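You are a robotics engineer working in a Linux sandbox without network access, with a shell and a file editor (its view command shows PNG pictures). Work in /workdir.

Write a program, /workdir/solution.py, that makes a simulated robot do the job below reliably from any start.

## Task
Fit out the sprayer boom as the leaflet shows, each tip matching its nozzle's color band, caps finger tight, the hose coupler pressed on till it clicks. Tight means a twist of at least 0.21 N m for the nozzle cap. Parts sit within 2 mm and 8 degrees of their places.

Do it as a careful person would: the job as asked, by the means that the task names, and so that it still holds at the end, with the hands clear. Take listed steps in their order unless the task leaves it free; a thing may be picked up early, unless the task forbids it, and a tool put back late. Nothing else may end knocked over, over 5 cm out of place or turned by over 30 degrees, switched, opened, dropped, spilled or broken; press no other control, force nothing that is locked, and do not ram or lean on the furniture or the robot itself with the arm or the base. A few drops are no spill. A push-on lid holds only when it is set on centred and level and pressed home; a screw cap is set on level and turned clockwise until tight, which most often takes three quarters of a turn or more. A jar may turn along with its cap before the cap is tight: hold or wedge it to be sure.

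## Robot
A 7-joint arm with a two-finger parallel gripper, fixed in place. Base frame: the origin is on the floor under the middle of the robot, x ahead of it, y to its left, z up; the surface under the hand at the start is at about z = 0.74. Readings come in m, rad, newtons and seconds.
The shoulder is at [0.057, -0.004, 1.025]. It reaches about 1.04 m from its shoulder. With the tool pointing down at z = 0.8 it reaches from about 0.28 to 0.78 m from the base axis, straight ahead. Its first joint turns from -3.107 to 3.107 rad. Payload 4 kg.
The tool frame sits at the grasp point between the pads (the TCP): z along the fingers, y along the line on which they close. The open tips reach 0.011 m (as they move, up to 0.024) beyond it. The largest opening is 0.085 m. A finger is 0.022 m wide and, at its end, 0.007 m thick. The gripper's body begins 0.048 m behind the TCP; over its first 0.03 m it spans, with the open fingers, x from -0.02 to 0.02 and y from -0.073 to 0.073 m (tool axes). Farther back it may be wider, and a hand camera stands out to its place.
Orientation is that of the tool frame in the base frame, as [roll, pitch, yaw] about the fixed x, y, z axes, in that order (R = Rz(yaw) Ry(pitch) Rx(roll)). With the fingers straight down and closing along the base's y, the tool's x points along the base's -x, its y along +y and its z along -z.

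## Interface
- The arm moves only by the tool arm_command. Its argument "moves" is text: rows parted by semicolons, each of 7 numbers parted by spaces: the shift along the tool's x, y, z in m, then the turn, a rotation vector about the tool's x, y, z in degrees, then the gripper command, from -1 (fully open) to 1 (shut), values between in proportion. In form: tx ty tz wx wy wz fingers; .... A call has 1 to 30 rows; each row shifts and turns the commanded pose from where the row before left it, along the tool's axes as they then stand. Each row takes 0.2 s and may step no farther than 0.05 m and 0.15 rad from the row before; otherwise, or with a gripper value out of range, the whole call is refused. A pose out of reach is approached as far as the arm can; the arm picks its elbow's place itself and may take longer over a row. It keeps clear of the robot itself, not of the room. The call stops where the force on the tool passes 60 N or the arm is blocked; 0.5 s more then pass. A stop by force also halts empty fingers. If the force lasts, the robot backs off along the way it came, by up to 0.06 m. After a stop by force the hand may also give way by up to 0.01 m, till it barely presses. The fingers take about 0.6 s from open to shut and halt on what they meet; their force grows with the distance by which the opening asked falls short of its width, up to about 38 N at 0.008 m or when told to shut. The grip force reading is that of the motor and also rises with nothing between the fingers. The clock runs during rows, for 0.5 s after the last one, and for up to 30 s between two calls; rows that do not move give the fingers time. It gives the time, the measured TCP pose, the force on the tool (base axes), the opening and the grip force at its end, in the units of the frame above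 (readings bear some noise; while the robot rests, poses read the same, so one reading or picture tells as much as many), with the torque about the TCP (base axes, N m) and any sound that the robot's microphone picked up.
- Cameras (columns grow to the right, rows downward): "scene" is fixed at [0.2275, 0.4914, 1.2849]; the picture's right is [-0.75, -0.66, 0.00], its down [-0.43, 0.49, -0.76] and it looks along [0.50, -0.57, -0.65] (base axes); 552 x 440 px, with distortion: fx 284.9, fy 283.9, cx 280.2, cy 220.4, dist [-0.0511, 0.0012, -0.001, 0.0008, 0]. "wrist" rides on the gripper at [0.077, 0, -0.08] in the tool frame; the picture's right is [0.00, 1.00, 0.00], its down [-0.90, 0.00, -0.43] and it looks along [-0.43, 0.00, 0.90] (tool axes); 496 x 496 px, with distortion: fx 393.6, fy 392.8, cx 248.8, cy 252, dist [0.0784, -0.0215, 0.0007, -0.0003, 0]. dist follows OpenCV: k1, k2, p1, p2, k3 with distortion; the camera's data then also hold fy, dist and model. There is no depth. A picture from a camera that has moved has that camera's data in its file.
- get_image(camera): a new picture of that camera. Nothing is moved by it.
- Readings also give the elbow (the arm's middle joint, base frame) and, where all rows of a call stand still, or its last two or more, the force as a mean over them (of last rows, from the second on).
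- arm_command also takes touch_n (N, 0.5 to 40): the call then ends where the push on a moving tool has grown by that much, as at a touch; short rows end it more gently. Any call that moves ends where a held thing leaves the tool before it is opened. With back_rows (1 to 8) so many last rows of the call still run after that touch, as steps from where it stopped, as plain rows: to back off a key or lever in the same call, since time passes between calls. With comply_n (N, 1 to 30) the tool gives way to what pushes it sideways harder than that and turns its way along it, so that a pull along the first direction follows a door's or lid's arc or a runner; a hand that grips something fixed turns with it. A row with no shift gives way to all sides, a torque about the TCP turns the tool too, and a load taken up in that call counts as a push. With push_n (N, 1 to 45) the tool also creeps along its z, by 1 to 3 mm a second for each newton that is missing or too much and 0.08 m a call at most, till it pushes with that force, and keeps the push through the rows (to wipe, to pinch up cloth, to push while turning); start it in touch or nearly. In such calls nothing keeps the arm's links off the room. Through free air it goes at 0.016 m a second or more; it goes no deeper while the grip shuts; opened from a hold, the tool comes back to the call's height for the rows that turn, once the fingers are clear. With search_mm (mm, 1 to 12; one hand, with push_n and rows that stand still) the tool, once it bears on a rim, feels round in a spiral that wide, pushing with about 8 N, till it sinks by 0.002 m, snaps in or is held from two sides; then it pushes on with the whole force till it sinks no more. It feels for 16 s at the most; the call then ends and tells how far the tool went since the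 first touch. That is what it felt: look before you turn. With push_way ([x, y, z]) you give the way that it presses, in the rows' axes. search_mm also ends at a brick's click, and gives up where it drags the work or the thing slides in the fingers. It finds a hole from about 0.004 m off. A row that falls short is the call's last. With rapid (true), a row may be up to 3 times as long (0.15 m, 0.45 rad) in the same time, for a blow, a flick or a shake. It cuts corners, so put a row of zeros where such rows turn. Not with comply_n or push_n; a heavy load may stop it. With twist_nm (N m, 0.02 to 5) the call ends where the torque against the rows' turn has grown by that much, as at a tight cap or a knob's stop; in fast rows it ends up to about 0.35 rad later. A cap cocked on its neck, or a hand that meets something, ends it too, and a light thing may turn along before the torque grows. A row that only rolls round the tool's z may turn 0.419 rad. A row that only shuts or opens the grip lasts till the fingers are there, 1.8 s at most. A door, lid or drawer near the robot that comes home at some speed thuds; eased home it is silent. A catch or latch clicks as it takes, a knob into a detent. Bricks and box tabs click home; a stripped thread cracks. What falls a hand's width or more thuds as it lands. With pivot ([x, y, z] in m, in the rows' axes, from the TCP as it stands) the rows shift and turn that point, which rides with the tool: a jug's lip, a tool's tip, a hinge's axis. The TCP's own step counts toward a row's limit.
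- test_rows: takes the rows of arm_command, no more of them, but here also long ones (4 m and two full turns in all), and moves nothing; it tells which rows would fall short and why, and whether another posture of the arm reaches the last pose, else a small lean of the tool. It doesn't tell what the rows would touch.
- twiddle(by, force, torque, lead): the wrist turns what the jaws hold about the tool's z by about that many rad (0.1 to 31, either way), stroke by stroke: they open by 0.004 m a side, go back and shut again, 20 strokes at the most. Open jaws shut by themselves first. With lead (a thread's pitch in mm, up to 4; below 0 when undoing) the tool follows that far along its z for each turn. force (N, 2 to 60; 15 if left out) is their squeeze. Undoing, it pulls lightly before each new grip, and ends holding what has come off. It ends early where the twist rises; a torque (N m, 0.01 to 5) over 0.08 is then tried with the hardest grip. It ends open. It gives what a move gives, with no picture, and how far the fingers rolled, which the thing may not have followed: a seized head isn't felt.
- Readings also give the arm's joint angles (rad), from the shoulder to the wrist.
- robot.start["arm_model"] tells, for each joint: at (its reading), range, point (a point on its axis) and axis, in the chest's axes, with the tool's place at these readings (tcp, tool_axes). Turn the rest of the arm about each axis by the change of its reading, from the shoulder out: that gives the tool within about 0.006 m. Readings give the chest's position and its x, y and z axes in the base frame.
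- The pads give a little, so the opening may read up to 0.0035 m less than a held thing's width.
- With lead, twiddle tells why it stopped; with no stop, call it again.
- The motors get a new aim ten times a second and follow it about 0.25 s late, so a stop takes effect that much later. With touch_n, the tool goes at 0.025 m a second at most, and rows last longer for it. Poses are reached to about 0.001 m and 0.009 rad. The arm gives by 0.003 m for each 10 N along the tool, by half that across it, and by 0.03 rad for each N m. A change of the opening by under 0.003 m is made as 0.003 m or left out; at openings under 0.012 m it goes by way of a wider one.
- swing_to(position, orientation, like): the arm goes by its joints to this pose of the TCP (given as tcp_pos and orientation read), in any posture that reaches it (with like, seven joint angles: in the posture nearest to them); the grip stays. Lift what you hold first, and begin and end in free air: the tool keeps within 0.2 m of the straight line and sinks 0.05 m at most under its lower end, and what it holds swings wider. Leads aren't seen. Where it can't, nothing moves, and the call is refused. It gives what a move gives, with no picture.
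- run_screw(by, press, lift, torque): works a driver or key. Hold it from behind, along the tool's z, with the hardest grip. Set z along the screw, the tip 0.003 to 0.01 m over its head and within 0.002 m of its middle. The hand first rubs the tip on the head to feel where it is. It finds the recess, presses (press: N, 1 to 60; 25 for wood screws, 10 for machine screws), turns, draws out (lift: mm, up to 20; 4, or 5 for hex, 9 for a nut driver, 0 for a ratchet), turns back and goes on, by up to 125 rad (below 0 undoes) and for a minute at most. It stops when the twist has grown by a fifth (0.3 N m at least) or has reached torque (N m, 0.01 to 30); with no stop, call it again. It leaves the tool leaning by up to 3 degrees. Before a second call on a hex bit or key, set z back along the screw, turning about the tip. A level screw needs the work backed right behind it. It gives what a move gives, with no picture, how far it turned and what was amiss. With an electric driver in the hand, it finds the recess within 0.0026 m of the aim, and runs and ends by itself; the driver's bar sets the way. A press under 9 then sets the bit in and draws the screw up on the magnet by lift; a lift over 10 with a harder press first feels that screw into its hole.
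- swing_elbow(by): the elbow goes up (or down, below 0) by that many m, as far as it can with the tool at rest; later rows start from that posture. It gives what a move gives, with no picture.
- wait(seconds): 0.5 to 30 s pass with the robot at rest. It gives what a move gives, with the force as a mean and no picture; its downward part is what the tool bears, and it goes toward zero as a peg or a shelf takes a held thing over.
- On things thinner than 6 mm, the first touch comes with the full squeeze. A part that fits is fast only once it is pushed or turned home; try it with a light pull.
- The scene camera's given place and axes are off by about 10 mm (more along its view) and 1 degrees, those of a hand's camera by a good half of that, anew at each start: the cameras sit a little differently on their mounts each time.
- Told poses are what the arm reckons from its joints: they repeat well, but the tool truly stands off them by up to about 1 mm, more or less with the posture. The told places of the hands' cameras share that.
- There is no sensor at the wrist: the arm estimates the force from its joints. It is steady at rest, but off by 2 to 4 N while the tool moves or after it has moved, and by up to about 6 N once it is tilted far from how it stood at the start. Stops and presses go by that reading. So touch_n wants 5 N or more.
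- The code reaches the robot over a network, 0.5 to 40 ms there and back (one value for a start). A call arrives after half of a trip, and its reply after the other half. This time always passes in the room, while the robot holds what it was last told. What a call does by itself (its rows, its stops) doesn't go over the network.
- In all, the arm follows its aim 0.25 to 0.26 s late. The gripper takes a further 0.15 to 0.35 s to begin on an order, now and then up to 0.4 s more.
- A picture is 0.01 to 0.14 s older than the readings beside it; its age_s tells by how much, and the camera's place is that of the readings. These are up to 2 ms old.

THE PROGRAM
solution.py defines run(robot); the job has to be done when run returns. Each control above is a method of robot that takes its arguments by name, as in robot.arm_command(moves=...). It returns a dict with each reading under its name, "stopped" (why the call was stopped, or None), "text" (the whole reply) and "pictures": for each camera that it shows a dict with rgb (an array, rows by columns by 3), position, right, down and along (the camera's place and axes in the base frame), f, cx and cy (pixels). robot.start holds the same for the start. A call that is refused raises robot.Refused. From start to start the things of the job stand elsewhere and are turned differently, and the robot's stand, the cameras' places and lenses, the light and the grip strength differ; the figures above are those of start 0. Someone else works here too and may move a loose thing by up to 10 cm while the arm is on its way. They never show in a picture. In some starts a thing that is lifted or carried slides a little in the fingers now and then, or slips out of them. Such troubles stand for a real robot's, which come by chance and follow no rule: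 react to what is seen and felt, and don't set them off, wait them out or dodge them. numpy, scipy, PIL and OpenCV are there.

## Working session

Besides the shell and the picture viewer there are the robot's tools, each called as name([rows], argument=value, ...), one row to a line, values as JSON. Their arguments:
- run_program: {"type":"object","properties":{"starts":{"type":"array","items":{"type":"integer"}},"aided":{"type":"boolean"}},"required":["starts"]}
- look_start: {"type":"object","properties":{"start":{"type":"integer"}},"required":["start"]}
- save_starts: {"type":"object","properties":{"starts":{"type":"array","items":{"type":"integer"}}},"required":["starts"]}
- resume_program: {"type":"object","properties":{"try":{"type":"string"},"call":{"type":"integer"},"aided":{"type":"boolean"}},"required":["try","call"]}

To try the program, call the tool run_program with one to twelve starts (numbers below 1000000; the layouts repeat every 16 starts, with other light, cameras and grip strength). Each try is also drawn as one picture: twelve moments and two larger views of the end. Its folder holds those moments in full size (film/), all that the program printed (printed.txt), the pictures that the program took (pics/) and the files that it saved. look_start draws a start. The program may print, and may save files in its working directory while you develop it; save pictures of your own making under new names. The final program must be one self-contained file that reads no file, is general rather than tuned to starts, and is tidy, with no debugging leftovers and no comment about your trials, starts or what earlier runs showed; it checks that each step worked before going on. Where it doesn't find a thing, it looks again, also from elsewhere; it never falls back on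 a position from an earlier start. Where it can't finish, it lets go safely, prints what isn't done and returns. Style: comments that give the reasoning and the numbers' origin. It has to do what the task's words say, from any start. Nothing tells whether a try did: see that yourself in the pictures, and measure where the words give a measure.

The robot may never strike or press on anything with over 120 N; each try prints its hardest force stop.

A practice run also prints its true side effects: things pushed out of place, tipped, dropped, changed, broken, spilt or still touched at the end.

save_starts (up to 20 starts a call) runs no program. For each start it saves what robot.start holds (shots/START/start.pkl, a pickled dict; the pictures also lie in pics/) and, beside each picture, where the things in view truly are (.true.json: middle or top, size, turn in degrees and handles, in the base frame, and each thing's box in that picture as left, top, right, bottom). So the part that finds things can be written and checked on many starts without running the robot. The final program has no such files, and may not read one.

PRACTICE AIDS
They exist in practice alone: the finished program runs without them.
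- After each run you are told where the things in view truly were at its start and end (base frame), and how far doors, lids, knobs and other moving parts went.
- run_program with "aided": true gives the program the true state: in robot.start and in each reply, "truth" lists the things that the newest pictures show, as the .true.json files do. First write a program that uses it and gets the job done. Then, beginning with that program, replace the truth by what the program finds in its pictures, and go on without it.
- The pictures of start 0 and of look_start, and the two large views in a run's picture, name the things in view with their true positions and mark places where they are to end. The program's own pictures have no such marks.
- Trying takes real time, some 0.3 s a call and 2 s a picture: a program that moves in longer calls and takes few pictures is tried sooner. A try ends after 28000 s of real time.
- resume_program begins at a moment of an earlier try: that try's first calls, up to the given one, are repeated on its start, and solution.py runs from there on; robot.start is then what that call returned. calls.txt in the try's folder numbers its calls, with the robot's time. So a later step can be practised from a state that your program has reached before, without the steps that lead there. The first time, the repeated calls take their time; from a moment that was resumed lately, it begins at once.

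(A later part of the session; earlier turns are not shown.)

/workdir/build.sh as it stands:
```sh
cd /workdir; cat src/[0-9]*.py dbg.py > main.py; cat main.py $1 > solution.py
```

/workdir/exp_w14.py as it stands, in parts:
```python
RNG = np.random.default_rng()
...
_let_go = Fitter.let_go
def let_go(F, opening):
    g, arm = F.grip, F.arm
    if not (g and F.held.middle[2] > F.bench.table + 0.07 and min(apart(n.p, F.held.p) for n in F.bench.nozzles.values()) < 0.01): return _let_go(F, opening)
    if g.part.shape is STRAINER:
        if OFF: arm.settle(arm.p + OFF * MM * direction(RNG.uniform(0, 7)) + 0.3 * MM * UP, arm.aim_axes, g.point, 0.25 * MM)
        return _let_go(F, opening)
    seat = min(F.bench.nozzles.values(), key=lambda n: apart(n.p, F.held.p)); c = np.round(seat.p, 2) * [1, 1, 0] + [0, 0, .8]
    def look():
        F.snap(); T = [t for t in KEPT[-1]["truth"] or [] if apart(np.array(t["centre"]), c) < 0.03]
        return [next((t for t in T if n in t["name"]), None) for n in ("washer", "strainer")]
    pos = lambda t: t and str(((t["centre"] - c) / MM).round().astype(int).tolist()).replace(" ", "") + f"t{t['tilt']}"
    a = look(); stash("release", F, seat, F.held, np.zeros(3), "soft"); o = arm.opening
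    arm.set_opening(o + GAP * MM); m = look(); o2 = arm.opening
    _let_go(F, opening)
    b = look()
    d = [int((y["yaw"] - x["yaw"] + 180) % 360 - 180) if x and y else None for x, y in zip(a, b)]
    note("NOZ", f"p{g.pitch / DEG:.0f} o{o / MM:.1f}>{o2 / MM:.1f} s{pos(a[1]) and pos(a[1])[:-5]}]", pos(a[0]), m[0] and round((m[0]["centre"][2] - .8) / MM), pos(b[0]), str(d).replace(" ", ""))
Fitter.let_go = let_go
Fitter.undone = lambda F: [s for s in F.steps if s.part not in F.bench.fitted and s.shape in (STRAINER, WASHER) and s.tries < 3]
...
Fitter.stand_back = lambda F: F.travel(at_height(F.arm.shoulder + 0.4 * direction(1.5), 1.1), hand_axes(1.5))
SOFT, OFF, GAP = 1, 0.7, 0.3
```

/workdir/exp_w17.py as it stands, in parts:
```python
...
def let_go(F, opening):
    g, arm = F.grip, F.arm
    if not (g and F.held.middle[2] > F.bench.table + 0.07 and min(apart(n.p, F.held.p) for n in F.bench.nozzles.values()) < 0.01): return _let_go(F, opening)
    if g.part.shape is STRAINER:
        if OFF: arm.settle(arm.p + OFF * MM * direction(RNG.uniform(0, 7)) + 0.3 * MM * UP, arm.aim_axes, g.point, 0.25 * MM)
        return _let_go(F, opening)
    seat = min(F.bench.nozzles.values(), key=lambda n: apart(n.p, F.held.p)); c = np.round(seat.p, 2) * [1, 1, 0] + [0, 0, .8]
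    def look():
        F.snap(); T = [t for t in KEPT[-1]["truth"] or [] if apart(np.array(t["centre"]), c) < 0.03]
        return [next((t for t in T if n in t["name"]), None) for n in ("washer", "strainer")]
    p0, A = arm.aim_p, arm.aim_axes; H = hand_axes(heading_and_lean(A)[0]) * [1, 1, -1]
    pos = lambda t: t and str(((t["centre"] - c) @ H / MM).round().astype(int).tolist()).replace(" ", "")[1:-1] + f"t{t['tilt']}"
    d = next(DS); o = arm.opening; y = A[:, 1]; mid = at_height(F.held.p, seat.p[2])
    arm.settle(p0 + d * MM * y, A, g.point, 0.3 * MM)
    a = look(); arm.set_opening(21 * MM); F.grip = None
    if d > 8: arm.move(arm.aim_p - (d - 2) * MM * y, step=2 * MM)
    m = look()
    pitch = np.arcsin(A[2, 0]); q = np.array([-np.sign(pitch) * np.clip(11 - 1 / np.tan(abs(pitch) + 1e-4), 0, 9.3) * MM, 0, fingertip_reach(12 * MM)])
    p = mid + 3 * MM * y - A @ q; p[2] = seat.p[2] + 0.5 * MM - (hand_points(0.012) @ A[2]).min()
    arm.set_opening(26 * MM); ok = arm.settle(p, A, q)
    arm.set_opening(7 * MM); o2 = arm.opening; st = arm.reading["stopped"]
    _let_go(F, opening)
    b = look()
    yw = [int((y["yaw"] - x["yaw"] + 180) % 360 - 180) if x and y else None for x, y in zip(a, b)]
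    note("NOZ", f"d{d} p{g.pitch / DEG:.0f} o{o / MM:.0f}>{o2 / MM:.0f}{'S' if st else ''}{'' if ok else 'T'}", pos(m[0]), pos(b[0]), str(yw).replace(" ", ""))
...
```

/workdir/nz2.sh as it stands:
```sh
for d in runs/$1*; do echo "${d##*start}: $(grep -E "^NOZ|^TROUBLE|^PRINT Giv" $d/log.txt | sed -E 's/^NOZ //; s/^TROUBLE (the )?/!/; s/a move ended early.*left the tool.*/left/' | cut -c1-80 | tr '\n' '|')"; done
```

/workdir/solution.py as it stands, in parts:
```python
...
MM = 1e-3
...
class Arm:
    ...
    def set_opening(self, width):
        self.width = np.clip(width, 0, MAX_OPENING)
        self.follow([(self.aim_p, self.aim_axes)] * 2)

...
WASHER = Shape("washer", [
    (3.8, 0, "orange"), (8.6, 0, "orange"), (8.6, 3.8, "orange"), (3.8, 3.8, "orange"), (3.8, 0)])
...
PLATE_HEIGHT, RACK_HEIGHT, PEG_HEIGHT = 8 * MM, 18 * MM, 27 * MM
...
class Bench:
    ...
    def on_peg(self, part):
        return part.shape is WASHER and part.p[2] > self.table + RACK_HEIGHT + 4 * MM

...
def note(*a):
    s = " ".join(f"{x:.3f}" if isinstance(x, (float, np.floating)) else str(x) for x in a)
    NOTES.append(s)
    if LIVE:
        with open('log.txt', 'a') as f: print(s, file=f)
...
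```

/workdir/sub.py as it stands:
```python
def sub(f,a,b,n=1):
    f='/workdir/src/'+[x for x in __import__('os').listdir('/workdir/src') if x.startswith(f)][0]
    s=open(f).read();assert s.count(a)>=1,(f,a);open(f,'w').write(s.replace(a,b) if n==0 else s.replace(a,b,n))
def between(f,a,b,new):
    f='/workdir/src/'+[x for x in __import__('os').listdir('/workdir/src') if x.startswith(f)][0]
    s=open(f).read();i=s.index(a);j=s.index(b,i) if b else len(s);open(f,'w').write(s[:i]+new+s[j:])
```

run_program(starts=[761,762,763,764,765,766,767,768,769,770,771,772], aided=true)

```text
start 761: the program ran to its end; ended at 442 s after 234 calls; force stops 0; side effects: none; picture: runs/076_start761/film.png
truly, at the start (base frame, m): nozzle strainer middle [0.523, 0.491, 0.756], turned 141.0 degrees; sealing washer middle [0.464, 0.361, 0.769], turned -89.0 degrees; red spray tip middle [0.362, 0.079, 0.748], turned -131.0 degrees; nozzle strainer middle [0.489, 0.137, 0.756], turned -76.0 degrees; sealing washer middle [0.465, 0.321, 0.769], turned -89.0 degrees; yellow spray tip middle [0.525, 0.353, 0.748], turned 170.0 degrees; nozzle strainer middle [0.388, 0.451, 0.756], turned 52.0 degrees; sealing washer middle [0.465, 0.281, 0.769], turned -89.0 degrees; blue spray tip middle [0.659, 0.232, 0.748], turned -44.0 degrees; nozzle cap middle [0.448, 0.089, 0.748], turned -68.0 degrees; nozzle cap middle [0.458, 0.001, 0.748], turned -31.0 degrees; nozzle cap middle [0.379, 0.002, 0.748], turned 90.0 degrees; hose coupler middle [0.356, 0.317, 0.755], turned -95.0 degrees; bump knob middle [0.41, -0.37, 0.751], turned -90.0 degrees
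truly, at the end (base frame, m): sealing washer middle [0.591, 0.388, 0.831], turned -144.0 degrees; red spray tip middle [0.362, 0.079, 0.748], turned -131.0 degrees; yellow spray tip middle [0.525, 0.353, 0.748], turned 170.0 degrees; nozzle cap middle [0.379, 0.002, 0.748], turned 90.0 degrees; hose coupler middle [0.356, 0.317, 0.755], turned -95.0 degrees

start 762: the program ran to its end; ended at 375 s after 197 calls; force stops 0; side effects: none; picture: runs/076_start762/film.png
truly, at the start (base frame, m): nozzle strainer middle [0.671, 0.412, 0.756], turned 72.0 degrees; sealing washer middle [0.476, 0.251, 0.769], turned -85.0 degrees; red spray tip middle [0.356, -0.052, 0.748], turned 98.0 degrees; nozzle strainer middle [0.352, 0.254, 0.756], turned -26.0 degrees; sealing washer middle [0.479, 0.211, 0.769], turned -85.0 degrees; yellow spray tip middle [0.487, 0.076, 0.748], turned 158.0 degrees; nozzle strainer middle [0.373, 0.194, 0.756], turned 74.0 degrees; sealing washer middle [0.483, 0.171, 0.769], turned -85.0 degrees; blue spray tip middle [0.534, 0.339, 0.748], turned 167.0 degrees; nozzle cap middle [0.36, 0.06, 0.748], turned -177.0 degrees; nozzle cap middle [0.613, -0.147, 0.748], turned -142.0 degrees; nozzle cap middle [0.436, -0.164, 0.748], turned 144.0 degrees; hose coupler middle [0.488, -0.026, 0.755], turned 36.0 degrees; nozzle rack middle [0.474, 0.271, 0.756], turned -85.0 degrees
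truly, at the end (base frame, m): sealing washer middle [0.59, 0.338, 0.831], turned -146.0 degrees; red spray tip middle [0.356, -0.052, 0.748], turned 98.0 degrees; yellow spray tip middle [0.487, 0.076, 0.748], turned 158.0 degrees; blue spray tip middle [0.534, 0.339, 0.748], turned 167.0 degrees; nozzle cap middle [0.36, 0.06, 0.748], turned -177.0 degrees; nozzle cap middle [0.613, -0.147, 0.748], turned -142.0 degrees; nozzle cap middle [0.436, -0.164, 0.748], turned 144.0 degrees; hose coupler middle [0.488, -0.026, 0.755], turned 36.0 degrees

start 763: the program ran to its end; ended at 423 s after 222 calls; force stops 0; side effects: none; picture: runs/076_start763/film.png
truly, at the start (base frame, m): nozzle strainer middle [0.659, 0.449, 0.756], turned -179.0 degrees; sealing washer middle [0.631, 0.367, 0.769], turned -87.0 degrees; red spray tip middle [0.69, 0.294, 0.748], turned 14.0 degrees; nozzle strainer middle [0.5, 0.398, 0.756], turned -43.0 degrees; sealing washer middle [0.633, 0.327, 0.769], turned -87.0 degrees; yellow spray tip middle [0.554, -0.005, 0.748], turned 151.0 degrees; nozzle strainer middle [0.654, 0.139, 0.756], turned -46.0 degrees; sealing washer middle [0.635, 0.287, 0.769], turned -87.0 degrees; blue spray tip middle [0.535, 0.062, 0.748], turned 131.0 degrees; nozzle cap middle [0.671, -0.053, 0.748], turned -167.0 degrees; nozzle cap middle [0.527, 0.307, 0.748], turned 45.0 degrees; nozzle cap middle [0.511, 0.127, 0.748], turned 122.0 degrees; hose coupler middle [0.637, 0.196, 0.755], turned -95.0 degrees
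truly, at the end (base frame, m): yellow spray tip middle [0.554, -0.005, 0.748], turned 151.0 degrees; blue spray tip middle [0.535, 0.062, 0.748], turned 131.0 degrees; nozzle cap middle [0.671, -0.053, 0.748], turned -167.0 degrees; nozzle cap middle [0.527, 0.307, 0.748], turned 45.0 degrees; nozzle cap middle [0.511, 0.127, 0.748], turned 122.0 degrees; hose coupler middle [0.637, 0.196, 0.755], turned -95.0 degrees

start 764: the program ran to its end; ended at 399 s after 204 calls; force stops 0; side effects: none; picture: runs/076_start764/film.png
truly, at the start (base frame, m): nozzle strainer middle [0.387, -0.39, 0.756], turned 154.0 degrees; sealing washer middle [0.323, -0.473, 0.769], turned 179.0 degrees; red spray tip middle [0.232, -0.413, 0.748], turned -160.0 degrees; nozzle strainer middle [0.267, -0.571, 0.764], turned 163.0 degrees; sealing washer middle [0.283, -0.472, 0.769], turned 179.0 degrees; yellow spray tip middle [-0.045, -0.459, 0.748], turned 39.0 degrees; nozzle strainer middle [0.271, -0.534, 0.756], turned -75.0 degrees; sealing washer middle [0.243, -0.472, 0.769], turned 179.0 degrees; blue spray tip middle [0.314, -0.342, 0.748], turned -26.0 degrees; nozzle cap middle [0.319, -0.538, 0.748], turned 175.0 degrees; nozzle cap middle [0.157, -0.498, 0.748], turned 80.0 degrees; nozzle cap middle [0.218, -0.362, 0.748], turned 141.0 degrees; hose coupler middle [0.08, -0.433, 0.755], turned 18.0 degrees; leaflet middle [0.098, -0.78, 0.873], turned 170.0 degrees; nozzle rack middle [0.343, -0.474, 0.756], turned 179.0 degrees
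truly, at the end (base frame, m): sealing washer middle [0.389, -0.591, 0.827], turned 167.0 degrees; red spray tip middle [0.232, -0.413, 0.748], turned -160.0 degrees; nozzle strainer middle [0.199, -0.59, 0.806], turned -180.0 degrees; sealing washer middle [0.01, -0.59, 0.824], turned 153.0 degrees; yellow spray tip middle [-0.045, -0.459, 0.748], turned 39.0 degrees; nozzle strainer middle [0.39, -0.589, 0.806], turned -59.0 degrees; sealing washer middle [0.198, -0.59, 0.831], turned 103.0 degrees; blue spray tip middle [0.314, -0.342, 0.748], turned -26.0 degrees; nozzle cap middle [0.319, -0.538, 0.748], turned 175.0 degrees; nozzle cap middle [0.157, -0.498, 0.748], turned 80.0 degrees; nozzle cap middle [0.218, -0.362, 0.748], turned 141.0 degrees; hose coupler middle [0.08, -0.433, 0.755], turned 18.0 degrees

start 765: the program ran to its end; ended at 353 s after 188 calls; force stops 0; side effects: none; picture: runs/076_start765/film.png
truly, at the start (base frame, m): nozzle strainer middle [0.446, 0.415, 0.756], turned 168.0 degrees; sealing washer middle [0.57, 0.25, 0.769], turned -90.0 degrees; red spray tip middle [0.576, 0.116, 0.748], turned -145.0 degrees; nozzle strainer middle [0.768, 0.157, 0.756], turned -27.0 degrees; sealing washer middle [0.57, 0.21, 0.769], turned -90.0 degrees; yellow spray tip middle [0.465, 0.191, 0.748], turned -83.0 degrees; nozzle strainer middle [0.666, 0.421, 0.756], turned -131.0 degrees; sealing washer middle [0.57, 0.17, 0.769], turned -90.0 degrees; blue spray tip middle [0.594, 0.024, 0.748], turned 32.0 degrees; nozzle cap middle [0.634, 0.214, 0.748], turned -163.0 degrees; nozzle cap middle [0.605, -0.03, 0.748], turned -164.0 degrees; nozzle cap middle [0.533, -0.035, 0.748], turned -172.0 degrees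; hose coupler middle [0.624, -0.173, 0.755], turned -94.0 degrees; nozzle rack middle [0.57, 0.27, 0.756], turned -90.0 degrees
truly, at the end (base frame, m): yellow spray tip middle [0.465, 0.191, 0.748], turned -83.0 degrees; nozzle cap middle [0.634, 0.214, 0.748], turned -163.0 degrees; nozzle cap middle [0.605, -0.03, 0.748], turned -164.0 degrees; nozzle cap middle [0.533, -0.035, 0.748], turned -172.0 degrees; hose coupler middle [0.624, -0.173, 0.755], turned -94.0 degrees

start 766: the program ran to its end; ended at 378 s after 208 calls; force stops 0; side effects: none; picture: runs/076_start766/film.png
truly, at the start (base frame, m): nozzle strainer middle [0.457, 0.311, 0.756], turned -115.0 degrees; sealing washer middle [0.571, 0.247, 0.769], turned -85.0 degrees; red spray tip middle [0.528, -0.259, 0.748], turned 55.0 degrees; nozzle strainer middle [0.635, 0.237, 0.756], turned -35.0 degrees; sealing washer middle [0.574, 0.207, 0.769], turned -85.0 degrees; yellow spray tip middle [0.466, 0.253, 0.748], turned 69.0 degrees; nozzle strainer middle [0.62, -0.048, 0.756], turned -172.0 degrees; sealing washer middle [0.577, 0.167, 0.769], turned -85.0 degrees; blue spray tip middle [0.572, 0.035, 0.748], turned -27.0 degrees; nozzle cap middle [0.477, -0.112, 0.748], turned 103.0 degrees; nozzle cap middle [0.506, 0.022, 0.748], turned 1.0 degrees; nozzle cap middle [0.542, -0.047, 0.748], turned 103.0 degrees; hose coupler middle [0.477, -0.047, 0.755], turned 9.0 degrees; nozzle rack middle [0.569, 0.267, 0.756], turned -85.0 degrees
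truly, at the end (base frame, m): red spray tip middle [0.528, -0.259, 0.748], turned 55.0 degrees; blue spray tip middle [0.572, 0.035, 0.748], turned -27.0 degrees; nozzle cap middle [0.477, -0.112, 0.748], turned 103.0 degrees; nozzle cap middle [0.506, 0.022, 0.748], turned 1.0 degrees; nozzle cap middle [0.542, -0.047, 0.748], turned 103.0 degrees; hose coupler middle [0.477, -0.047, 0.755], turned 9.0 degrees

start 767: the program ran to its end; ended at 376 s after 205 calls; force stops 0; side effects: none; picture: runs/076_start767/film.png
truly, at the start (base frame, m): nozzle strainer middle [0.604, -0.024, 0.756], turned 31.0 degrees; sealing washer middle [0.554, 0.325, 0.769], turned -93.0 degrees; red spray tip middle [0.49, -0.098, 0.748], turned 53.0 degrees; nozzle strainer middle [0.451, 0.367, 0.756], turned 53.0 degrees; sealing washer middle [0.552, 0.285, 0.769], turned -93.0 degrees; yellow spray tip middle [0.566, 0.069, 0.748], turned -85.0 degrees; nozzle strainer middle [0.561, 0.184, 0.756], turned 69.0 degrees; sealing washer middle [0.549, 0.245, 0.769], turned -93.0 degrees; blue spray tip middle [0.604, 0.029, 0.748], turned -42.0 degrees; nozzle cap middle [0.598, 0.12, 0.748], turned -66.0 degrees; nozzle cap middle [0.468, 0.258, 0.748], turned -16.0 degrees; nozzle cap middle [0.489, 0.047, 0.748], turned -125.0 degrees; hose coupler middle [0.621, -0.147, 0.755], turned -23.0 degrees; bump knob middle [0.51, -0.42, 0.751], turned -90.0 degrees
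truly, at the end (base frame, m): sealing washer middle [0.689, 0.34, 0.824], turned -120.0 degrees; yellow spray tip middle [0.566, 0.069, 0.748], turned -85.0 degrees; blue spray tip middle [0.604, 0.029, 0.748], turned -42.0 degrees; nozzle cap middle [0.598, 0.12, 0.748], turned -66.0 degrees; nozzle cap middle [0.468, 0.258, 0.748], turned -16.0 degrees; nozzle cap middle [0.489, 0.047, 0.748], turned -125.0 degrees; hose coupler middle [0.621, -0.147, 0.755], turned -23.0 degrees

start 768: the program ran to its end; ended at 365 s after 203 calls; force stops 0; side effects: none; picture: runs/076_start768/film.png
truly, at the start (base frame, m): nozzle strainer middle [0.416, 0.317, 0.756], turned -97.0 degrees; sealing washer middle [0.514, 0.279, 0.769], turned -94.0 degrees; red spray tip middle [0.446, 0.166, 0.748], turned 163.0 degrees; nozzle strainer middle [0.505, 0.018, 0.756], turned -42.0 degrees; sealing washer middle [0.511, 0.24, 0.769], turned -94.0 degrees; yellow spray tip middle [0.466, 0.094, 0.748], turned -65.0 degrees; nozzle strainer middle [0.5, 0.455, 0.756], turned -38.0 degrees; sealing washer middle [0.509, 0.2, 0.769], turned -94.0 degrees; blue spray tip middle [0.518, 0.076, 0.748], turned 118.0 degrees; nozzle cap middle [0.423, -0.03, 0.748], turned -149.0 degrees; nozzle cap middle [0.336, 0.036, 0.748], turned 30.0 degrees; nozzle cap middle [0.364, -0.036, 0.748], turned -162.0 degrees; hose coupler middle [0.402, 0.051, 0.755], turned -171.0 degrees; nozzle rack middle [0.515, 0.299, 0.756], turned -94.0 degrees
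truly, at the end (base frame, m): red spray tip middle [0.446, 0.166, 0.748], turned 163.0 degrees; sealing washer middle [0.59, -0.093, 0.828], turned -146.0 degrees; yellow spray tip middle [0.466, 0.094, 0.748], turned -65.0 degrees; sealing washer middle [0.592, 0.099, 0.828], turned -81.0 degrees; blue spray tip middle [0.518, 0.076, 0.748], turned 118.0 degrees; nozzle cap middle [0.423, -0.03, 0.748], turned -149.0 degrees; nozzle cap middle [0.336, 0.036, 0.748], turned 30.0 degrees; nozzle cap middle [0.364, -0.036, 0.748], turned -162.0 degrees; hose coupler middle [0.402, 0.051, 0.755], turned -171.0 degrees

start 769: the program ran to its end; ended at 410 s after 187 calls; force stops 0; side effects: none; picture: runs/076_start769/film.png
truly, at the start (base frame, m): nozzle strainer middle [0.333, -0.627, 0.756], turned 90.0 degrees; sealing washer middle [0.402, -0.554, 0.769], turned 178.0 degrees; red spray tip middle [0.267, -0.527, 0.748], turned 99.0 degrees; nozzle strainer middle [0.224, -0.672, 0.764], turned -135.0 degrees; sealing washer middle [0.362, -0.552, 0.769], turned 178.0 degrees; yellow spray tip middle [0.206, -0.547, 0.748], turned 26.0 degrees; nozzle strainer middle [0.495, -0.494, 0.756], turned 14.0 degrees; sealing washer middle [0.322, -0.55, 0.769], turned 178.0 degrees; blue spray tip middle [0.007, -0.63, 0.748], turned -103.0 degrees; nozzle cap middle [0.4, -0.48, 0.748], turned 161.0 degrees; nozzle cap middle [0.01, -0.566, 0.748], turned -151.0 degrees; nozzle cap middle [0.148, -0.5, 0.748], turned -55.0 degrees; hose coupler middle [0.239, -0.611, 0.755], turned 27.0 degrees; nozzle rack middle [0.422, -0.554, 0.756], turned 178.0 degrees
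truly, at the end (base frame, m): nozzle strainer middle [0.44, -0.69, 0.806], turned 90.0 degrees; red spray tip middle [0.267, -0.527, 0.748], turned 99.0 degrees; nozzle strainer middle [0.25, -0.69, 0.806], turned -130.0 degrees; sealing washer middle [0.059, -0.69, 0.824], turned 134.0 degrees; yellow spray tip middle [0.206, -0.547, 0.748], turned 26.0 degrees; sealing washer middle [0.215, -0.776, 0.742], turned -165.0 degrees; blue spray tip middle [0.007, -0.63, 0.748], turned -103.0 degrees; nozzle cap middle [0.4, -0.48, 0.748], turned 161.0 degrees; nozzle cap middle [0.01, -0.566, 0.748], turned -151.0 degrees; nozzle cap middle [0.148, -0.5, 0.748], turned -55.0 degrees; hose coupler middle [0.239, -0.611, 0.755], turned 27.0 degrees

start 770: the program ran to its end; ended at 337 s after 182 calls; force stops 0; side effects: none; picture: runs/076_start770/film.png
truly, at the start (base frame, m): nozzle strainer middle [0.478, 0.26, 0.756], turned -36.0 degrees; red spray tip middle [0.52, -0.082, 0.748], turned -172.0 degrees; nozzle strainer middle [0.557, 0.162, 0.756], turned -33.0 degrees; yellow spray tip middle [0.61, -0.038, 0.748], turned -82.0 degrees; nozzle strainer middle [0.493, 0.329, 0.756], turned -11.0 degrees; blue spray tip middle [0.553, -0.133, 0.748], turned -134.0 degrees; nozzle cap middle [0.488, -0.181, 0.748], turned -136.0 degrees; nozzle cap middle [0.484, 0.114, 0.748], turned 13.0 degrees; nozzle cap middle [0.693, -0.207, 0.748], turned 24.0 degrees; hose coupler middle [0.641, 0.108, 0.755], turned 66.0 degrees
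truly, at the end (base frame, m): red spray tip middle [0.52, -0.082, 0.748], turned -172.0 degrees; blue spray tip middle [0.553, -0.133, 0.748], turned -134.0 degrees; nozzle cap middle [0.488, -0.181, 0.748], turned -136.0 degrees; nozzle cap middle [0.484, 0.114, 0.748], turned 13.0 degrees; nozzle cap middle [0.693, -0.207, 0.748], turned 24.0 degrees; hose coupler middle [0.641, 0.108, 0.755], turned 66.0 degrees

start 771: the program ran to its end; ended at 403 s after 210 calls; force stops 0; side effects: none; picture: runs/076_start771/film.png
truly, at the start (base frame, m): red spray tip middle [0.634, 0.133, 0.748], turned -163.0 degrees; nozzle strainer middle [0.626, 0.2, 0.756], turned 107.0 degrees; sealing washer middle [0.642, 0.299, 0.769], turned -96.0 degrees; yellow spray tip middle [0.517, 0.254, 0.748], turned 151.0 degrees; nozzle strainer middle [0.543, 0.419, 0.756], turned 114.0 degrees; sealing washer middle [0.638, 0.259, 0.769], turned -96.0 degrees; blue spray tip middle [0.537, 0.012, 0.748], turned -98.0 degrees; nozzle cap middle [0.581, 0.066, 0.748], turned 178.0 degrees; nozzle cap middle [0.554, -0.097, 0.748], turned -163.0 degrees; nozzle cap middle [0.579, 0.13, 0.748], turned -128.0 degrees; hose coupler middle [0.65, -0.162, 0.755], turned 173.0 degrees
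truly, at the end (base frame, m): red spray tip middle [0.634, 0.133, 0.748], turned -163.0 degrees; yellow spray tip middle [0.517, 0.254, 0.748], turned 151.0 degrees; blue spray tip middle [0.537, 0.012, 0.748], turned -98.0 degrees; nozzle cap middle [0.581, 0.066, 0.748], turned 178.0 degrees; nozzle cap middle [0.554, -0.097, 0.748], turned -163.0 degrees; nozzle cap middle [0.579, 0.13, 0.748], turned -128.0 degrees; hose coupler middle [0.65, -0.162, 0.755], turned 173.0 degrees

start 772: the program ran to its end; ended at 614 s after 288 calls; force stops 0; side effects: sb seal0 on the floor; picture: runs/076_start772/film.png
truly, at the start (base frame, m): nozzle strainer middle [0.554, 0.267, 0.756], turned -104.0 degrees; sealing washer middle [0.642, 0.169, 0.769], turned -82.0 degrees; red spray tip middle [0.558, -0.131, 0.748], turned 177.0 degrees; nozzle strainer middle [0.536, 0.229, 0.756], turned 52.0 degrees; sealing washer middle [0.648, 0.129, 0.769], turned -82.0 degrees; yellow spray tip middle [0.552, 0.0, 0.748], turned -42.0 degrees; nozzle strainer middle [0.71, 0.013, 0.764], turned 9.0 degrees; sealing washer middle [0.654, 0.09, 0.769], turned -82.0 degrees; blue spray tip middle [0.501, -0.28, 0.748], turned 148.0 degrees; nozzle cap middle [0.567, -0.255, 0.748], turned 9.0 degrees; nozzle cap middle [0.601, -0.055, 0.748], turned 6.0 degrees; nozzle cap middle [0.661, -0.047, 0.748], turned 116.0 degrees; hose coupler middle [0.581, -0.195, 0.755], turned 155.0 degrees; nozzle rack middle [0.639, 0.188, 0.756], turned -82.0 degrees
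truly, at the end (base frame, m): red spray tip middle [0.558, -0.131, 0.748], turned 177.0 degrees; yellow spray tip middle [0.552, 0.0, 0.748], turned -42.0 degrees; blue spray tip middle [0.501, -0.28, 0.748], turned 148.0 degrees; nozzle cap middle [0.567, -0.255, 0.748], turned 9.0 degrees; nozzle cap middle [0.601, -0.055, 0.748], turned 6.0 degrees; nozzle cap middle [0.661, -0.047, 0.748], turned 116.0 degrees; hose coupler middle [0.581, -0.195, 0.755], turned 155.0 degrees
```

```bash
cd /workdir && bash nz2.sh 076
```

```text
761: d10 p-0 o17>3 0,4,28t38 0,2,31t90 [-40,-1]|!strainer is not between the pads|d5 p0 o17>0S 0,3,28t33 0,1,24t0 [19,-5]|d10 p0 o17>5 0,3,28t35 1,-2,31t90 [-47,-1]|
762: d10 p-0 o17>7 0,4,28t36 -1,2,31t90 [-38,21]|d5 p0 o17>7 0,4,28t36 0,-1,24t0 [23,-6]|d10 p-0 o17>7 0,2,28t30 0,0,24t0 [-3,0]|
763: d10 p-20 o17>7 0,4,28t37 0,1,26t17 [4,1]|d5 p-5 o17>8 0,3,28t34 0,-1,24t0 [3,-1]|d10 p-10 o17>8ST None None [None,0]|
764: d5 p-5 o17>8 0,4,28t36 0,1,27t19 [8,0]|d10 p-0 o17>7 0,2,27t28 0,0,24t0 [-1,0]|d5 p0 o17>3 -1,3,28t36 0,2,31t90 [-48,2]|
765: d5 p-5 o17>7 0,3,28t34 -1,0,24t0 [9,-2]|d10 p0 o17>7 1,4,29t40 -1,3,28t38 [-8,-1]|d5 p0 o17>7 0,3,28t36 -1,4,29t41 [-8,1]|
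766: d10 p-5 o17>4 1,4,28t36 0,1,27t26 [1,-1]|d5 p0 o17>8 1,4,29t38 0,3,28t33 [-1,-2]|d10 p-0 o17>7 0,1,26t17 0,0,24t0 [-2,0]|
767: d10 p-10 o18>7T 1,7,30t3 -1,0,24t0 [-2,0]|d5 p0 o17>3 0,4,28t38 0,2,31t90 [-42,-2]|d10 p-0 o17>7 1,2,28t29 0,-1,24t0 [0,0]|
768: d5 p0 o17>3 0,4,29t39 1,2,31t90 [-40,-2]|d10 p0 o17>7 1,4,29t38 0,3,28t36 [0,0]|d5 p0 o17>8 0,4,28t37 0,2,28t28 [-4,0]|
769: d10 p-25 o17>7 None None [None,0]|d5 p-5 o17>7 0,3,28t35 0,1,24t0 [4,0]|d10 p-10 o17>7 None None [None,0]|
770: d5 p-5 o17>7 1,4,29t39 0,2,28t34 [3,0]|d10 p-0 o17>7 None None [None,0]|d5 p-0 o17>8 0,3,28t36 0,1,26t17 [-6,2]|
771: d5 p-15 o18>8T 0,1,27t21 0,0,24t0 [-16,0]|d10 p-5 o17>7 None None [None,0]|d5 p-5 o18>8 0,2,28t31 0,1,24t0 [-12,0]|
772: !strainer has slid in the fingers|d10 p-10 o18>7 None None [None,0]|!strainer is not between the pads|d5 p-5 o17>7 1,1,27t24 1,0,24t0 [4,0]|d10 p-5 o17>7 None None [None,0]|
```

```bash
cd /workdir && sed -e 's/\[10, 5\]/[3, 4]/' -e 's/p = mid + 3 \* MM \* y - A @ q/p = mid - 1 * MM * y - A @ q/' -e 's/arm.set_opening(26 \* MM); ok/arm.set_opening(34 * MM); ok/' exp_w17.py > exp_w18.py && diff exp_w17.py exp_w18.py | grep -c '^>' && sh build.sh exp_w18.py
```

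```text
3
```

run_program(starts=[773,774,775,776,777,778,779,781,782,783,786,787], aided=true)

```text
start 773: the program ran to its end; ended at 369 s after 203 calls; force stops 0; side effects: none; picture: runs/077_start773/film.png
truly, at the start (base frame, m): nozzle strainer middle [0.627, 0.032, 0.756], turned -167.0 degrees; sealing washer middle [0.566, 0.215, 0.769], turned -92.0 degrees; red spray tip middle [0.524, -0.247, 0.748], turned -144.0 degrees; nozzle strainer middle [0.481, 0.289, 0.756], turned 90.0 degrees; sealing washer middle [0.565, 0.175, 0.769], turned -92.0 degrees; yellow spray tip middle [0.625, 0.096, 0.748], turned 45.0 degrees; nozzle strainer middle [0.444, 0.196, 0.756], turned 19.0 degrees; sealing washer middle [0.563, 0.135, 0.769], turned -92.0 degrees; blue spray tip middle [0.455, 0.124, 0.748], turned -82.0 degrees; nozzle cap middle [0.47, -0.093, 0.748], turned -145.0 degrees; nozzle cap middle [0.636, 0.182, 0.748], turned 141.0 degrees; nozzle cap middle [0.602, -0.201, 0.748], turned 79.0 degrees; hose coupler middle [0.552, 0.007, 0.755], turned -136.0 degrees; nozzle rack middle [0.567, 0.235, 0.756], turned -92.0 degrees
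truly, at the end (base frame, m): red spray tip middle [0.524, -0.247, 0.748], turned -144.0 degrees; sealing washer middle [0.69, -0.139, 0.824], turned -147.0 degrees; nozzle cap middle [0.47, -0.093, 0.748], turned -145.0 degrees; nozzle cap middle [0.636, 0.182, 0.748], turned 141.0 degrees; nozzle cap middle [0.602, -0.201, 0.748], turned 79.0 degrees; hose coupler middle [0.552, 0.007, 0.755], turned -136.0 degrees

start 774: the program ran to its end; ended at 399 s after 215 calls; force stops 0; side effects: none; picture: runs/077_start774/film.png
truly, at the start (base frame, m): nozzle strainer middle [0.555, 0.542, 0.756], turned -102.0 degrees; red spray tip middle [0.501, 0.111, 0.748], turned -137.0 degrees; nozzle strainer middle [0.404, 0.277, 0.756], turned 123.0 degrees; yellow spray tip middle [0.398, 0.073, 0.748], turned 98.0 degrees; nozzle strainer middle [0.448, 0.257, 0.756], turned 102.0 degrees; blue spray tip middle [0.447, 0.079, 0.748], turned 65.0 degrees; nozzle cap middle [0.594, -0.116, 0.748], turned -117.0 degrees; nozzle cap middle [0.416, -0.007, 0.748], turned 25.0 degrees; nozzle cap middle [0.463, 0.175, 0.748], turned -114.0 degrees; hose coupler middle [0.491, -0.086, 0.755], turned 43.0 degrees; bump knob middle [0.46, -0.37, 0.751], turned -90.0 degrees; wound spool middle [0.55, -0.45, 0.765], turned -90.0 degrees
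truly, at the end (base frame, m): red spray tip middle [0.501, 0.111, 0.748], turned -137.0 degrees; yellow spray tip middle [0.398, 0.073, 0.748], turned 98.0 degrees; blue spray tip middle [0.447, 0.079, 0.748], turned 65.0 degrees; nozzle cap middle [0.594, -0.116, 0.748], turned -117.0 degrees; nozzle cap middle [0.416, -0.007, 0.748], turned 25.0 degrees; nozzle cap middle [0.463, 0.175, 0.748], turned -114.0 degrees; hose coupler middle [0.491, -0.086, 0.755], turned 43.0 degrees

start 775: the program ran to its end; ended at 375 s after 196 calls; force stops 0; side effects: none; picture: runs/077_start775/film.png
truly, at the start (base frame, m): nozzle strainer middle [0.6, 0.328, 0.756], turned -162.0 degrees; sealing washer middle [0.511, 0.223, 0.769], turned -72.0 degrees; nozzle strainer middle [0.716, 0.445, 0.756], turned -130.0 degrees; sealing washer middle [0.524, 0.185, 0.769], turned -72.0 degrees; nozzle strainer middle [0.599, 0.431, 0.756], turned 176.0 degrees; sealing washer middle [0.536, 0.147, 0.769], turned -72.0 degrees; nozzle cap middle [0.607, 0.093, 0.748], turned 122.0 degrees; nozzle cap middle [0.551, 0.016, 0.748], turned -10.0 degrees; nozzle cap middle [0.594, -0.073, 0.748], turned 75.0 degrees; hose coupler middle [0.49, -0.085, 0.755], turned 98.0 degrees; nozzle rack middle [0.505, 0.242, 0.756], turned -72.0 degrees
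truly, at the end (base frame, m): sealing washer middle [0.69, 0.34, 0.824], turned -113.0 degrees; nozzle cap middle [0.607, 0.093, 0.748], turned 122.0 degrees; nozzle cap middle [0.551, 0.016, 0.748], turned -10.0 degrees; nozzle cap middle [0.594, -0.073, 0.748], turned 75.0 degrees; hose coupler middle [0.49, -0.085, 0.755], turned 98.0 degrees

start 776: the program ran to its end; ended at 365 s after 196 calls; force stops 0; side effects: none; picture: runs/077_start776/film.png
truly, at the start (base frame, m): nozzle strainer middle [0.598, 0.331, 0.756], turned 125.0 degrees; red spray tip middle [0.435, -0.01, 0.748], turned -44.0 degrees; nozzle strainer middle [0.434, 0.406, 0.756], turned -22.0 degrees; yellow spray tip middle [0.461, 0.207, 0.748], turned 108.0 degrees; nozzle strainer middle [0.61, 0.252, 0.764], turned -30.0 degrees; sealing washer middle [0.52, 0.32, 0.769], turned -90.0 degrees; nozzle cap middle [0.547, -0.002, 0.748], turned -1.0 degrees; nozzle cap middle [0.458, 0.277, 0.748], turned -133.0 degrees; nozzle cap middle [0.502, -0.08, 0.748], turned -128.0 degrees; hose coupler middle [0.544, 0.104, 0.755], turned -131.0 degrees
truly, at the end (base frame, m): red spray tip middle [0.435, -0.01, 0.748], turned -44.0 degrees; nozzle cap middle [0.547, -0.002, 0.748], turned -1.0 degrees; nozzle cap middle [0.458, 0.277, 0.748], turned -133.0 degrees; nozzle cap middle [0.502, -0.08, 0.748], turned -128.0 degrees; hose coupler middle [0.544, 0.104, 0.755], turned -131.0 degrees

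start 777: the program ran to its end; ended at 404 s after 223 calls; force stops 0; side effects: none; picture: runs/077_start777/film.png
truly, at the start (base frame, m): nozzle strainer middle [0.523, 0.491, 0.756], turned 142.0 degrees; sealing washer middle [0.464, 0.361, 0.769], turned -89.0 degrees; red spray tip middle [0.362, 0.079, 0.748], turned -131.0 degrees; nozzle strainer middle [0.488, 0.138, 0.756], turned -76.0 degrees; sealing washer middle [0.465, 0.321, 0.769], turned -89.0 degrees; yellow spray tip middle [0.525, 0.353, 0.748], turned 170.0 degrees; nozzle strainer middle [0.388, 0.452, 0.756], turned 52.0 degrees; sealing washer middle [0.465, 0.281, 0.769], turned -89.0 degrees; blue spray tip middle [0.659, 0.233, 0.748], turned -44.0 degrees; nozzle cap middle [0.448, 0.089, 0.748], turned -67.0 degrees; nozzle cap middle [0.458, 0.002, 0.748], turned -31.0 degrees; nozzle cap middle [0.379, 0.003, 0.748], turned 90.0 degrees; hose coupler middle [0.356, 0.317, 0.755], turned -95.0 degrees; nozzle rack middle [0.464, 0.381, 0.756], turned -89.0 degrees; leaflet middle [0.827, 0.112, 0.873], turned -97.0 degrees
truly, at the end (base frame, m): red spray tip middle [0.362, 0.079, 0.748], turned -131.0 degrees; nozzle cap middle [0.448, 0.089, 0.748], turned -67.0 degrees; nozzle cap middle [0.458, 0.002, 0.748], turned -31.0 degrees; nozzle cap middle [0.379, 0.003, 0.748], turned 90.0 degrees; hose coupler middle [0.356, 0.317, 0.755], turned -95.0 degrees

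start 778: the program ran to its end; ended at 354 s after 188 calls; force stops 0; side effects: none; picture: runs/077_start778/film.png
truly, at the start (base frame, m): sealing washer middle [0.476, 0.251, 0.769], turned -85.0 degrees; red spray tip middle [0.356, -0.052, 0.748], turned 98.0 degrees; nozzle strainer middle [0.352, 0.254, 0.756], turned -26.0 degrees; sealing washer middle [0.479, 0.211, 0.769], turned -85.0 degrees; yellow spray tip middle [0.487, 0.076, 0.748], turned 158.0 degrees; nozzle strainer middle [0.373, 0.194, 0.756], turned 74.0 degrees; sealing washer middle [0.483, 0.172, 0.769], turned -85.0 degrees; nozzle cap middle [0.36, 0.06, 0.748], turned -177.0 degrees; nozzle cap middle [0.613, -0.147, 0.748], turned -142.0 degrees; nozzle cap middle [0.436, -0.164, 0.748], turned 144.0 degrees; hose coupler middle [0.488, -0.025, 0.755], turned 36.0 degrees; nozzle rack middle [0.474, 0.271, 0.756], turned -85.0 degrees
truly, at the end (base frame, m): red spray tip middle [0.356, -0.052, 0.748], turned 98.0 degrees; yellow spray tip middle [0.487, 0.076, 0.748], turned 158.0 degrees; nozzle cap middle [0.36, 0.06, 0.748], turned -177.0 degrees; nozzle cap middle [0.613, -0.147, 0.748], turned -142.0 degrees; nozzle cap middle [0.436, -0.164, 0.748], turned 144.0 degrees; hose coupler middle [0.488, -0.025, 0.755], turned 36.0 degrees

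start 779: the program ran to its end; ended at 447 s after 240 calls; force stops 0; side effects: none; picture: runs/077_start779/film.png
truly, at the start (base frame, m): nozzle strainer middle [0.659, 0.45, 0.756], turned -179.0 degrees; sealing washer middle [0.631, 0.367, 0.769], turned -87.0 degrees; red spray tip middle [0.689, 0.294, 0.748], turned 14.0 degrees; nozzle strainer middle [0.5, 0.398, 0.756], turned -43.0 degrees; sealing washer middle [0.633, 0.327, 0.769], turned -87.0 degrees; yellow spray tip middle [0.554, -0.004, 0.748], turned 151.0 degrees; nozzle strainer middle [0.654, 0.139, 0.756], turned -46.0 degrees; sealing washer middle [0.635, 0.287, 0.769], turned -87.0 degrees; blue spray tip middle [0.535, 0.062, 0.748], turned 131.0 degrees; nozzle cap middle [0.671, -0.053, 0.748], turned -167.0 degrees; nozzle cap middle [0.527, 0.307, 0.748], turned 45.0 degrees; nozzle cap middle [0.511, 0.127, 0.748], turned 122.0 degrees; hose coupler middle [0.637, 0.196, 0.755], turned -95.0 degrees; nozzle rack middle [0.63, 0.387, 0.756], turned -87.0 degrees
truly, at the end (base frame, m): yellow spray tip middle [0.554, -0.004, 0.748], turned 151.0 degrees; blue spray tip middle [0.535, 0.062, 0.748], turned 131.0 degrees; nozzle cap middle [0.671, -0.053, 0.748], turned -167.0 degrees; nozzle cap middle [0.527, 0.307, 0.748], turned 45.0 degrees; nozzle cap middle [0.511, 0.127, 0.748], turned 122.0 degrees; hose coupler middle [0.637, 0.196, 0.755], turned -95.0 degrees

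start 781: the program ran to its end; ended at 365 s after 191 calls; force stops 0; side effects: none; picture: runs/077_start781/film.png
truly, at the start (base frame, m): nozzle strainer middle [0.446, 0.415, 0.756], turned 168.0 degrees; sealing washer middle [0.57, 0.25, 0.769], turned -90.0 degrees; red spray tip middle [0.576, 0.116, 0.748], turned -145.0 degrees; nozzle strainer middle [0.768, 0.157, 0.756], turned -27.0 degrees; sealing washer middle [0.57, 0.21, 0.769], turned -90.0 degrees; yellow spray tip middle [0.465, 0.191, 0.748], turned -83.0 degrees; nozzle strainer middle [0.666, 0.421, 0.756], turned -131.0 degrees; sealing washer middle [0.57, 0.17, 0.769], turned -90.0 degrees; blue spray tip middle [0.594, 0.024, 0.748], turned 32.0 degrees; nozzle cap middle [0.634, 0.214, 0.748], turned -163.0 degrees; nozzle cap middle [0.605, -0.03, 0.748], turned -164.0 degrees; nozzle cap middle [0.533, -0.035, 0.748], turned -172.0 degrees; hose coupler middle [0.624, -0.173, 0.755], turned -94.0 degrees; nozzle rack middle [0.57, 0.27, 0.756], turned -90.0 degrees
truly, at the end (base frame, m): red spray tip middle [0.576, 0.116, 0.748], turned -145.0 degrees; yellow spray tip middle [0.465, 0.191, 0.748], turned -83.0 degrees; nozzle cap middle [0.634, 0.214, 0.748], turned -163.0 degrees; nozzle cap middle [0.605, -0.03, 0.748], turned -164.0 degrees; nozzle cap middle [0.533, -0.035, 0.748], turned -172.0 degrees; hose coupler middle [0.624, -0.173, 0.755], turned -94.0 degrees

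start 782: the program ran to its end; ended at 488 s after 234 calls; force stops 0; side effects: none; picture: runs/077_start782/film.png
truly, at the start (base frame, m): nozzle strainer middle [0.457, 0.31, 0.756], turned -115.0 degrees; sealing washer middle [0.571, 0.247, 0.769], turned -85.0 degrees; red spray tip middle [0.528, -0.259, 0.748], turned 55.0 degrees; nozzle strainer middle [0.635, 0.237, 0.756], turned -36.0 degrees; sealing washer middle [0.574, 0.207, 0.769], turned -85.0 degrees; yellow spray tip middle [0.466, 0.252, 0.748], turned 69.0 degrees; nozzle strainer middle [0.62, -0.049, 0.756], turned -172.0 degrees; sealing washer middle [0.578, 0.167, 0.769], turned -85.0 degrees; blue spray tip middle [0.572, 0.034, 0.748], turned -27.0 degrees; nozzle cap middle [0.477, -0.112, 0.748], turned 103.0 degrees; nozzle cap middle [0.506, 0.021, 0.748], turned 1.0 degrees; nozzle cap middle [0.542, -0.048, 0.748], turned 103.0 degrees; hose coupler middle [0.477, -0.048, 0.755], turned 9.0 degrees; nozzle rack middle [0.569, 0.267, 0.756], turned -85.0 degrees
truly, at the end (base frame, m): red spray tip middle [0.528, -0.259, 0.748], turned 55.0 degrees; nozzle cap middle [0.477, -0.112, 0.748], turned 103.0 degrees; nozzle cap middle [0.506, 0.021, 0.748], turned 1.0 degrees; nozzle cap middle [0.542, -0.048, 0.748], turned 103.0 degrees; hose coupler middle [0.477, -0.048, 0.755], turned 9.0 degrees

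start 783: the program ran to its end; ended at 377 s after 208 calls; force stops 0; side effects: none; picture: runs/077_start783/film.png
truly, at the start (base frame, m): nozzle strainer middle [0.604, -0.024, 0.756], turned 31.0 degrees; sealing washer middle [0.554, 0.325, 0.769], turned -93.0 degrees; red spray tip middle [0.49, -0.098, 0.748], turned 53.0 degrees; nozzle strainer middle [0.451, 0.367, 0.756], turned 53.0 degrees; sealing washer middle [0.552, 0.285, 0.769], turned -93.0 degrees; yellow spray tip middle [0.566, 0.069, 0.748], turned -85.0 degrees; nozzle strainer middle [0.561, 0.184, 0.756], turned 69.0 degrees; sealing washer middle [0.549, 0.245, 0.769], turned -93.0 degrees; blue spray tip middle [0.604, 0.029, 0.748], turned -42.0 degrees; nozzle cap middle [0.598, 0.12, 0.748], turned -66.0 degrees; nozzle cap middle [0.468, 0.258, 0.748], turned -16.0 degrees; nozzle cap middle [0.489, 0.047, 0.748], turned -125.0 degrees; hose coupler middle [0.621, -0.147, 0.755], turned -23.0 degrees
truly, at the end (base frame, m): red spray tip middle [0.49, -0.098, 0.748], turned 53.0 degrees; yellow spray tip middle [0.566, 0.069, 0.748], turned -85.0 degrees; blue spray tip middle [0.604, 0.029, 0.748], turned -42.0 degrees; nozzle cap middle [0.598, 0.12, 0.748], turned -66.0 degrees; nozzle cap middle [0.468, 0.258, 0.748], turned -16.0 degrees; nozzle cap middle [0.489, 0.047, 0.748], turned -125.0 degrees; hose coupler middle [0.621, -0.147, 0.755], turned -23.0 degrees

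start 786: the program ran to its end; ended at 420 s after 226 calls; force stops 0; side effects: none; picture: runs/077_start786/film.png
truly, at the start (base frame, m): nozzle strainer middle [0.478, 0.26, 0.756], turned -36.0 degrees; sealing washer middle [0.611, 0.322, 0.769], turned -107.0 degrees; red spray tip middle [0.52, -0.082, 0.748], turned -172.0 degrees; nozzle strainer middle [0.557, 0.162, 0.756], turned -33.0 degrees; sealing washer middle [0.599, 0.284, 0.769], turned -107.0 degrees; yellow spray tip middle [0.61, -0.038, 0.748], turned -82.0 degrees; nozzle strainer middle [0.493, 0.329, 0.756], turned -11.0 degrees; sealing washer middle [0.587, 0.246, 0.769], turned -107.0 degrees; blue spray tip middle [0.553, -0.133, 0.748], turned -134.0 degrees; nozzle cap middle [0.488, -0.181, 0.748], turned -136.0 degrees; nozzle cap middle [0.484, 0.114, 0.748], turned 13.0 degrees; nozzle cap middle [0.693, -0.207, 0.748], turned 24.0 degrees; hose coupler middle [0.641, 0.108, 0.755], turned 66.0 degrees; nozzle rack middle [0.617, 0.341, 0.756], turned -107.0 degrees
truly, at the end (base frame, m): red spray tip middle [0.52, -0.082, 0.748], turned -172.0 degrees; yellow spray tip middle [0.61, -0.038, 0.748], turned -82.0 degrees; nozzle cap middle [0.488, -0.181, 0.748], turned -136.0 degrees; nozzle cap middle [0.484, 0.114, 0.748], turned 13.0 degrees; nozzle cap middle [0.693, -0.207, 0.748], turned 24.0 degrees; hose coupler middle [0.641, 0.108, 0.755], turned 66.0 degrees

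start 787: the program ran to its end; ended at 412 s after 215 calls; force stops 0; side effects: none; picture: runs/077_start787/film.png
truly, at the start (base frame, m): nozzle strainer middle [0.719, 0.443, 0.756], turned 19.0 degrees; red spray tip middle [0.634, 0.133, 0.748], turned -163.0 degrees; nozzle strainer middle [0.626, 0.2, 0.756], turned 107.0 degrees; sealing washer middle [0.642, 0.299, 0.769], turned -96.0 degrees; yellow spray tip middle [0.517, 0.254, 0.748], turned 151.0 degrees; nozzle strainer middle [0.543, 0.419, 0.756], turned 114.0 degrees; sealing washer middle [0.638, 0.259, 0.769], turned -96.0 degrees; blue spray tip middle [0.537, 0.012, 0.748], turned -98.0 degrees; nozzle cap middle [0.581, 0.066, 0.748], turned 178.0 degrees; nozzle cap middle [0.554, -0.097, 0.748], turned -163.0 degrees; nozzle cap middle [0.579, 0.13, 0.748], turned -128.0 degrees; hose coupler middle [0.65, -0.162, 0.755], turned 173.0 degrees; nozzle rack middle [0.648, 0.358, 0.756], turned -96.0 degrees
truly, at the end (base frame, m): yellow spray tip middle [0.517, 0.254, 0.748], turned 151.0 degrees; blue spray tip middle [0.537, 0.012, 0.748], turned -98.0 degrees; nozzle cap middle [0.581, 0.066, 0.748], turned 178.0 degrees; nozzle cap middle [0.554, -0.097, 0.748], turned -163.0 degrees; nozzle cap middle [0.579, 0.13, 0.748], turned -128.0 degrees; hose coupler middle [0.65, -0.162, 0.755], turned 173.0 degrees
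```

```bash
cd /workdir && bash nz2.sh 077
```

```text
773: d3 p-5 o17>7 0,0,26t16 0,0,24t0 [2,0]|d4 p0 o17>7 0,1,26t17 0,-1,24t0 [6,0]|d3 p0 o17>7 0,1,26t16 0,-1,24t0 [-1,1]|
774: d4 p-5 o18>7 -1,1,26t16 0,-1,24t0 [-6,0]|d3 p-0 o17>7 0,1,27t23 -1,-1,24t0 [1,6]|d4 p-0 o17>7 0,1,27t22 0,0,24t0 [-1,1]|
775: d4 p-10 o18>8 0,1,26t17 0,0,24t0 [2,0]|d3 p-0 o17>7 0,1,26t16 0,0,24t0 [1,0]|d4 p-0 o17>7 0,1,26t17 0,0,24t0 [-26,-7]|
776: d3 p-10 o18>8 None None [None,4]|d4 p0 o17>7 0,1,26t17 0,0,24t0 [0,0]|d3 p-0 o17>7 1,1,26t16 0,0,24t0 [3,1]|
777: d4 p-0 o17>7 -1,1,26t16 1,-1,24t0 [5,0]|!washer did not come up|d3 p-0 o17>7 0,0,26t16 0,-1,24t0 [0,4]|d4 p0 o17>7 0,2,28t29 0,2,28t27 [-6,-1]|
778: d3 p0 o17>7 0,0,26t17 0,0,24t0 [8,-2]|d4 p-0 o17>7 0,2,28t29 0,1,26t17 [2,1]|d3 p-0 o17>7 0,1,26t17 0,-1,24t0 [-2,0]|
779: d3 p-20 o17>7 0,2,28t32 0,0,26t17 [3,1]|d4 p-5 o17>7 0,3,28t34 0,1,26t17 [4,-3]|d3 p-10 o17>7 0,0,26t16 0,0,24t0 [5,0]|
781: d4 p-5 o17>8S -6,3,30t162 0,-1,24t180 [-153,-4]|d3 p-0 o17>7 0,1,26t18 0,0,24t0 [0,0]|d4 p-0 o17>7 0,1,26t17 0,1,26t16 [-4,38]|
782: d3 p-5 o17>7 0,1,27t23 0,0,24t0 [8,0]|!strainer is not where it was seen|d4 p-0 o17>7 -1,3,28t37 0,1,26t17 [-11,2]|d3 p-0 o17>7 0,1,26t17 0,0,24t0 [-9,-1]|
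783: d4 p-10 o17>8 -1,3,28t35 0,0,24t0 [-7,2]|d3 p-0 o17>7 0,0,26t16 0,0,24t0 [-1,0]|d4 p-0 o17>8 0,1,27t26 0,0,24t0 [-4,0]|
786: d4 p-5 o17>8 1,3,28t30 0,0,24t0 [0,1]|!strainer is not where it was seen|d3 p-0 o17>7 0,1,27t20 0,0,24t0 [4,1]|d4 p-0 o17>7 0,1,27t22 0,-1,24t0 [0,0]|
787: d3 p-15 o17>7 0,3,29t37 1,-4,31t90 [-44,-4]|d4 p-5 o17>7 0,1,26t17 0,0,24t0 [6,1]|d3 p-5 o18>8 0,2,27t25 0,0,24t0 [3,-2]|
```

```bash
cd /workdir && python - <<'E'
from sub import *
sub('50',"return part.shape is WASHER and part.p[2] > self.table + RACK_HEIGHT + 4 * MM","return part.shape is WASHER and abs(part.p[2] - self.table - PEG_HEIGHT) < 5 * MM")
s=open('exp_w14.py').read()
i=s.index("    arm.set_opening(o + GAP");j=s.index("Fitter.let_go = let_go")
s=s[:i]+'''    v = next(VS)
    if v == "F": arm.set_opening(18.3 * MM); F.grip = None
    _let_go(F, opening)
    b = look()
    d = [int((y["yaw"] - x["yaw"] + 180) % 360 - 180) if x and y else None for x, y in zip(a, b)]
    note("NOZ", f"{v} o{o / MM:.1f}", pos(a[0]), pos(b[0]), str(d).replace(" ", ""))
'''+s[j:].replace("1, 0.7, 0.3","1, 0, 0.3")+'VS = itertools.cycle(RNG.permutation(list("EF")))\n'
open('exp_w19.py','w').write(s)
E
sh build.sh exp_w19.py; grep -c "PEG_HEIGHT) < 5" solution.py
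```

```text
1
```

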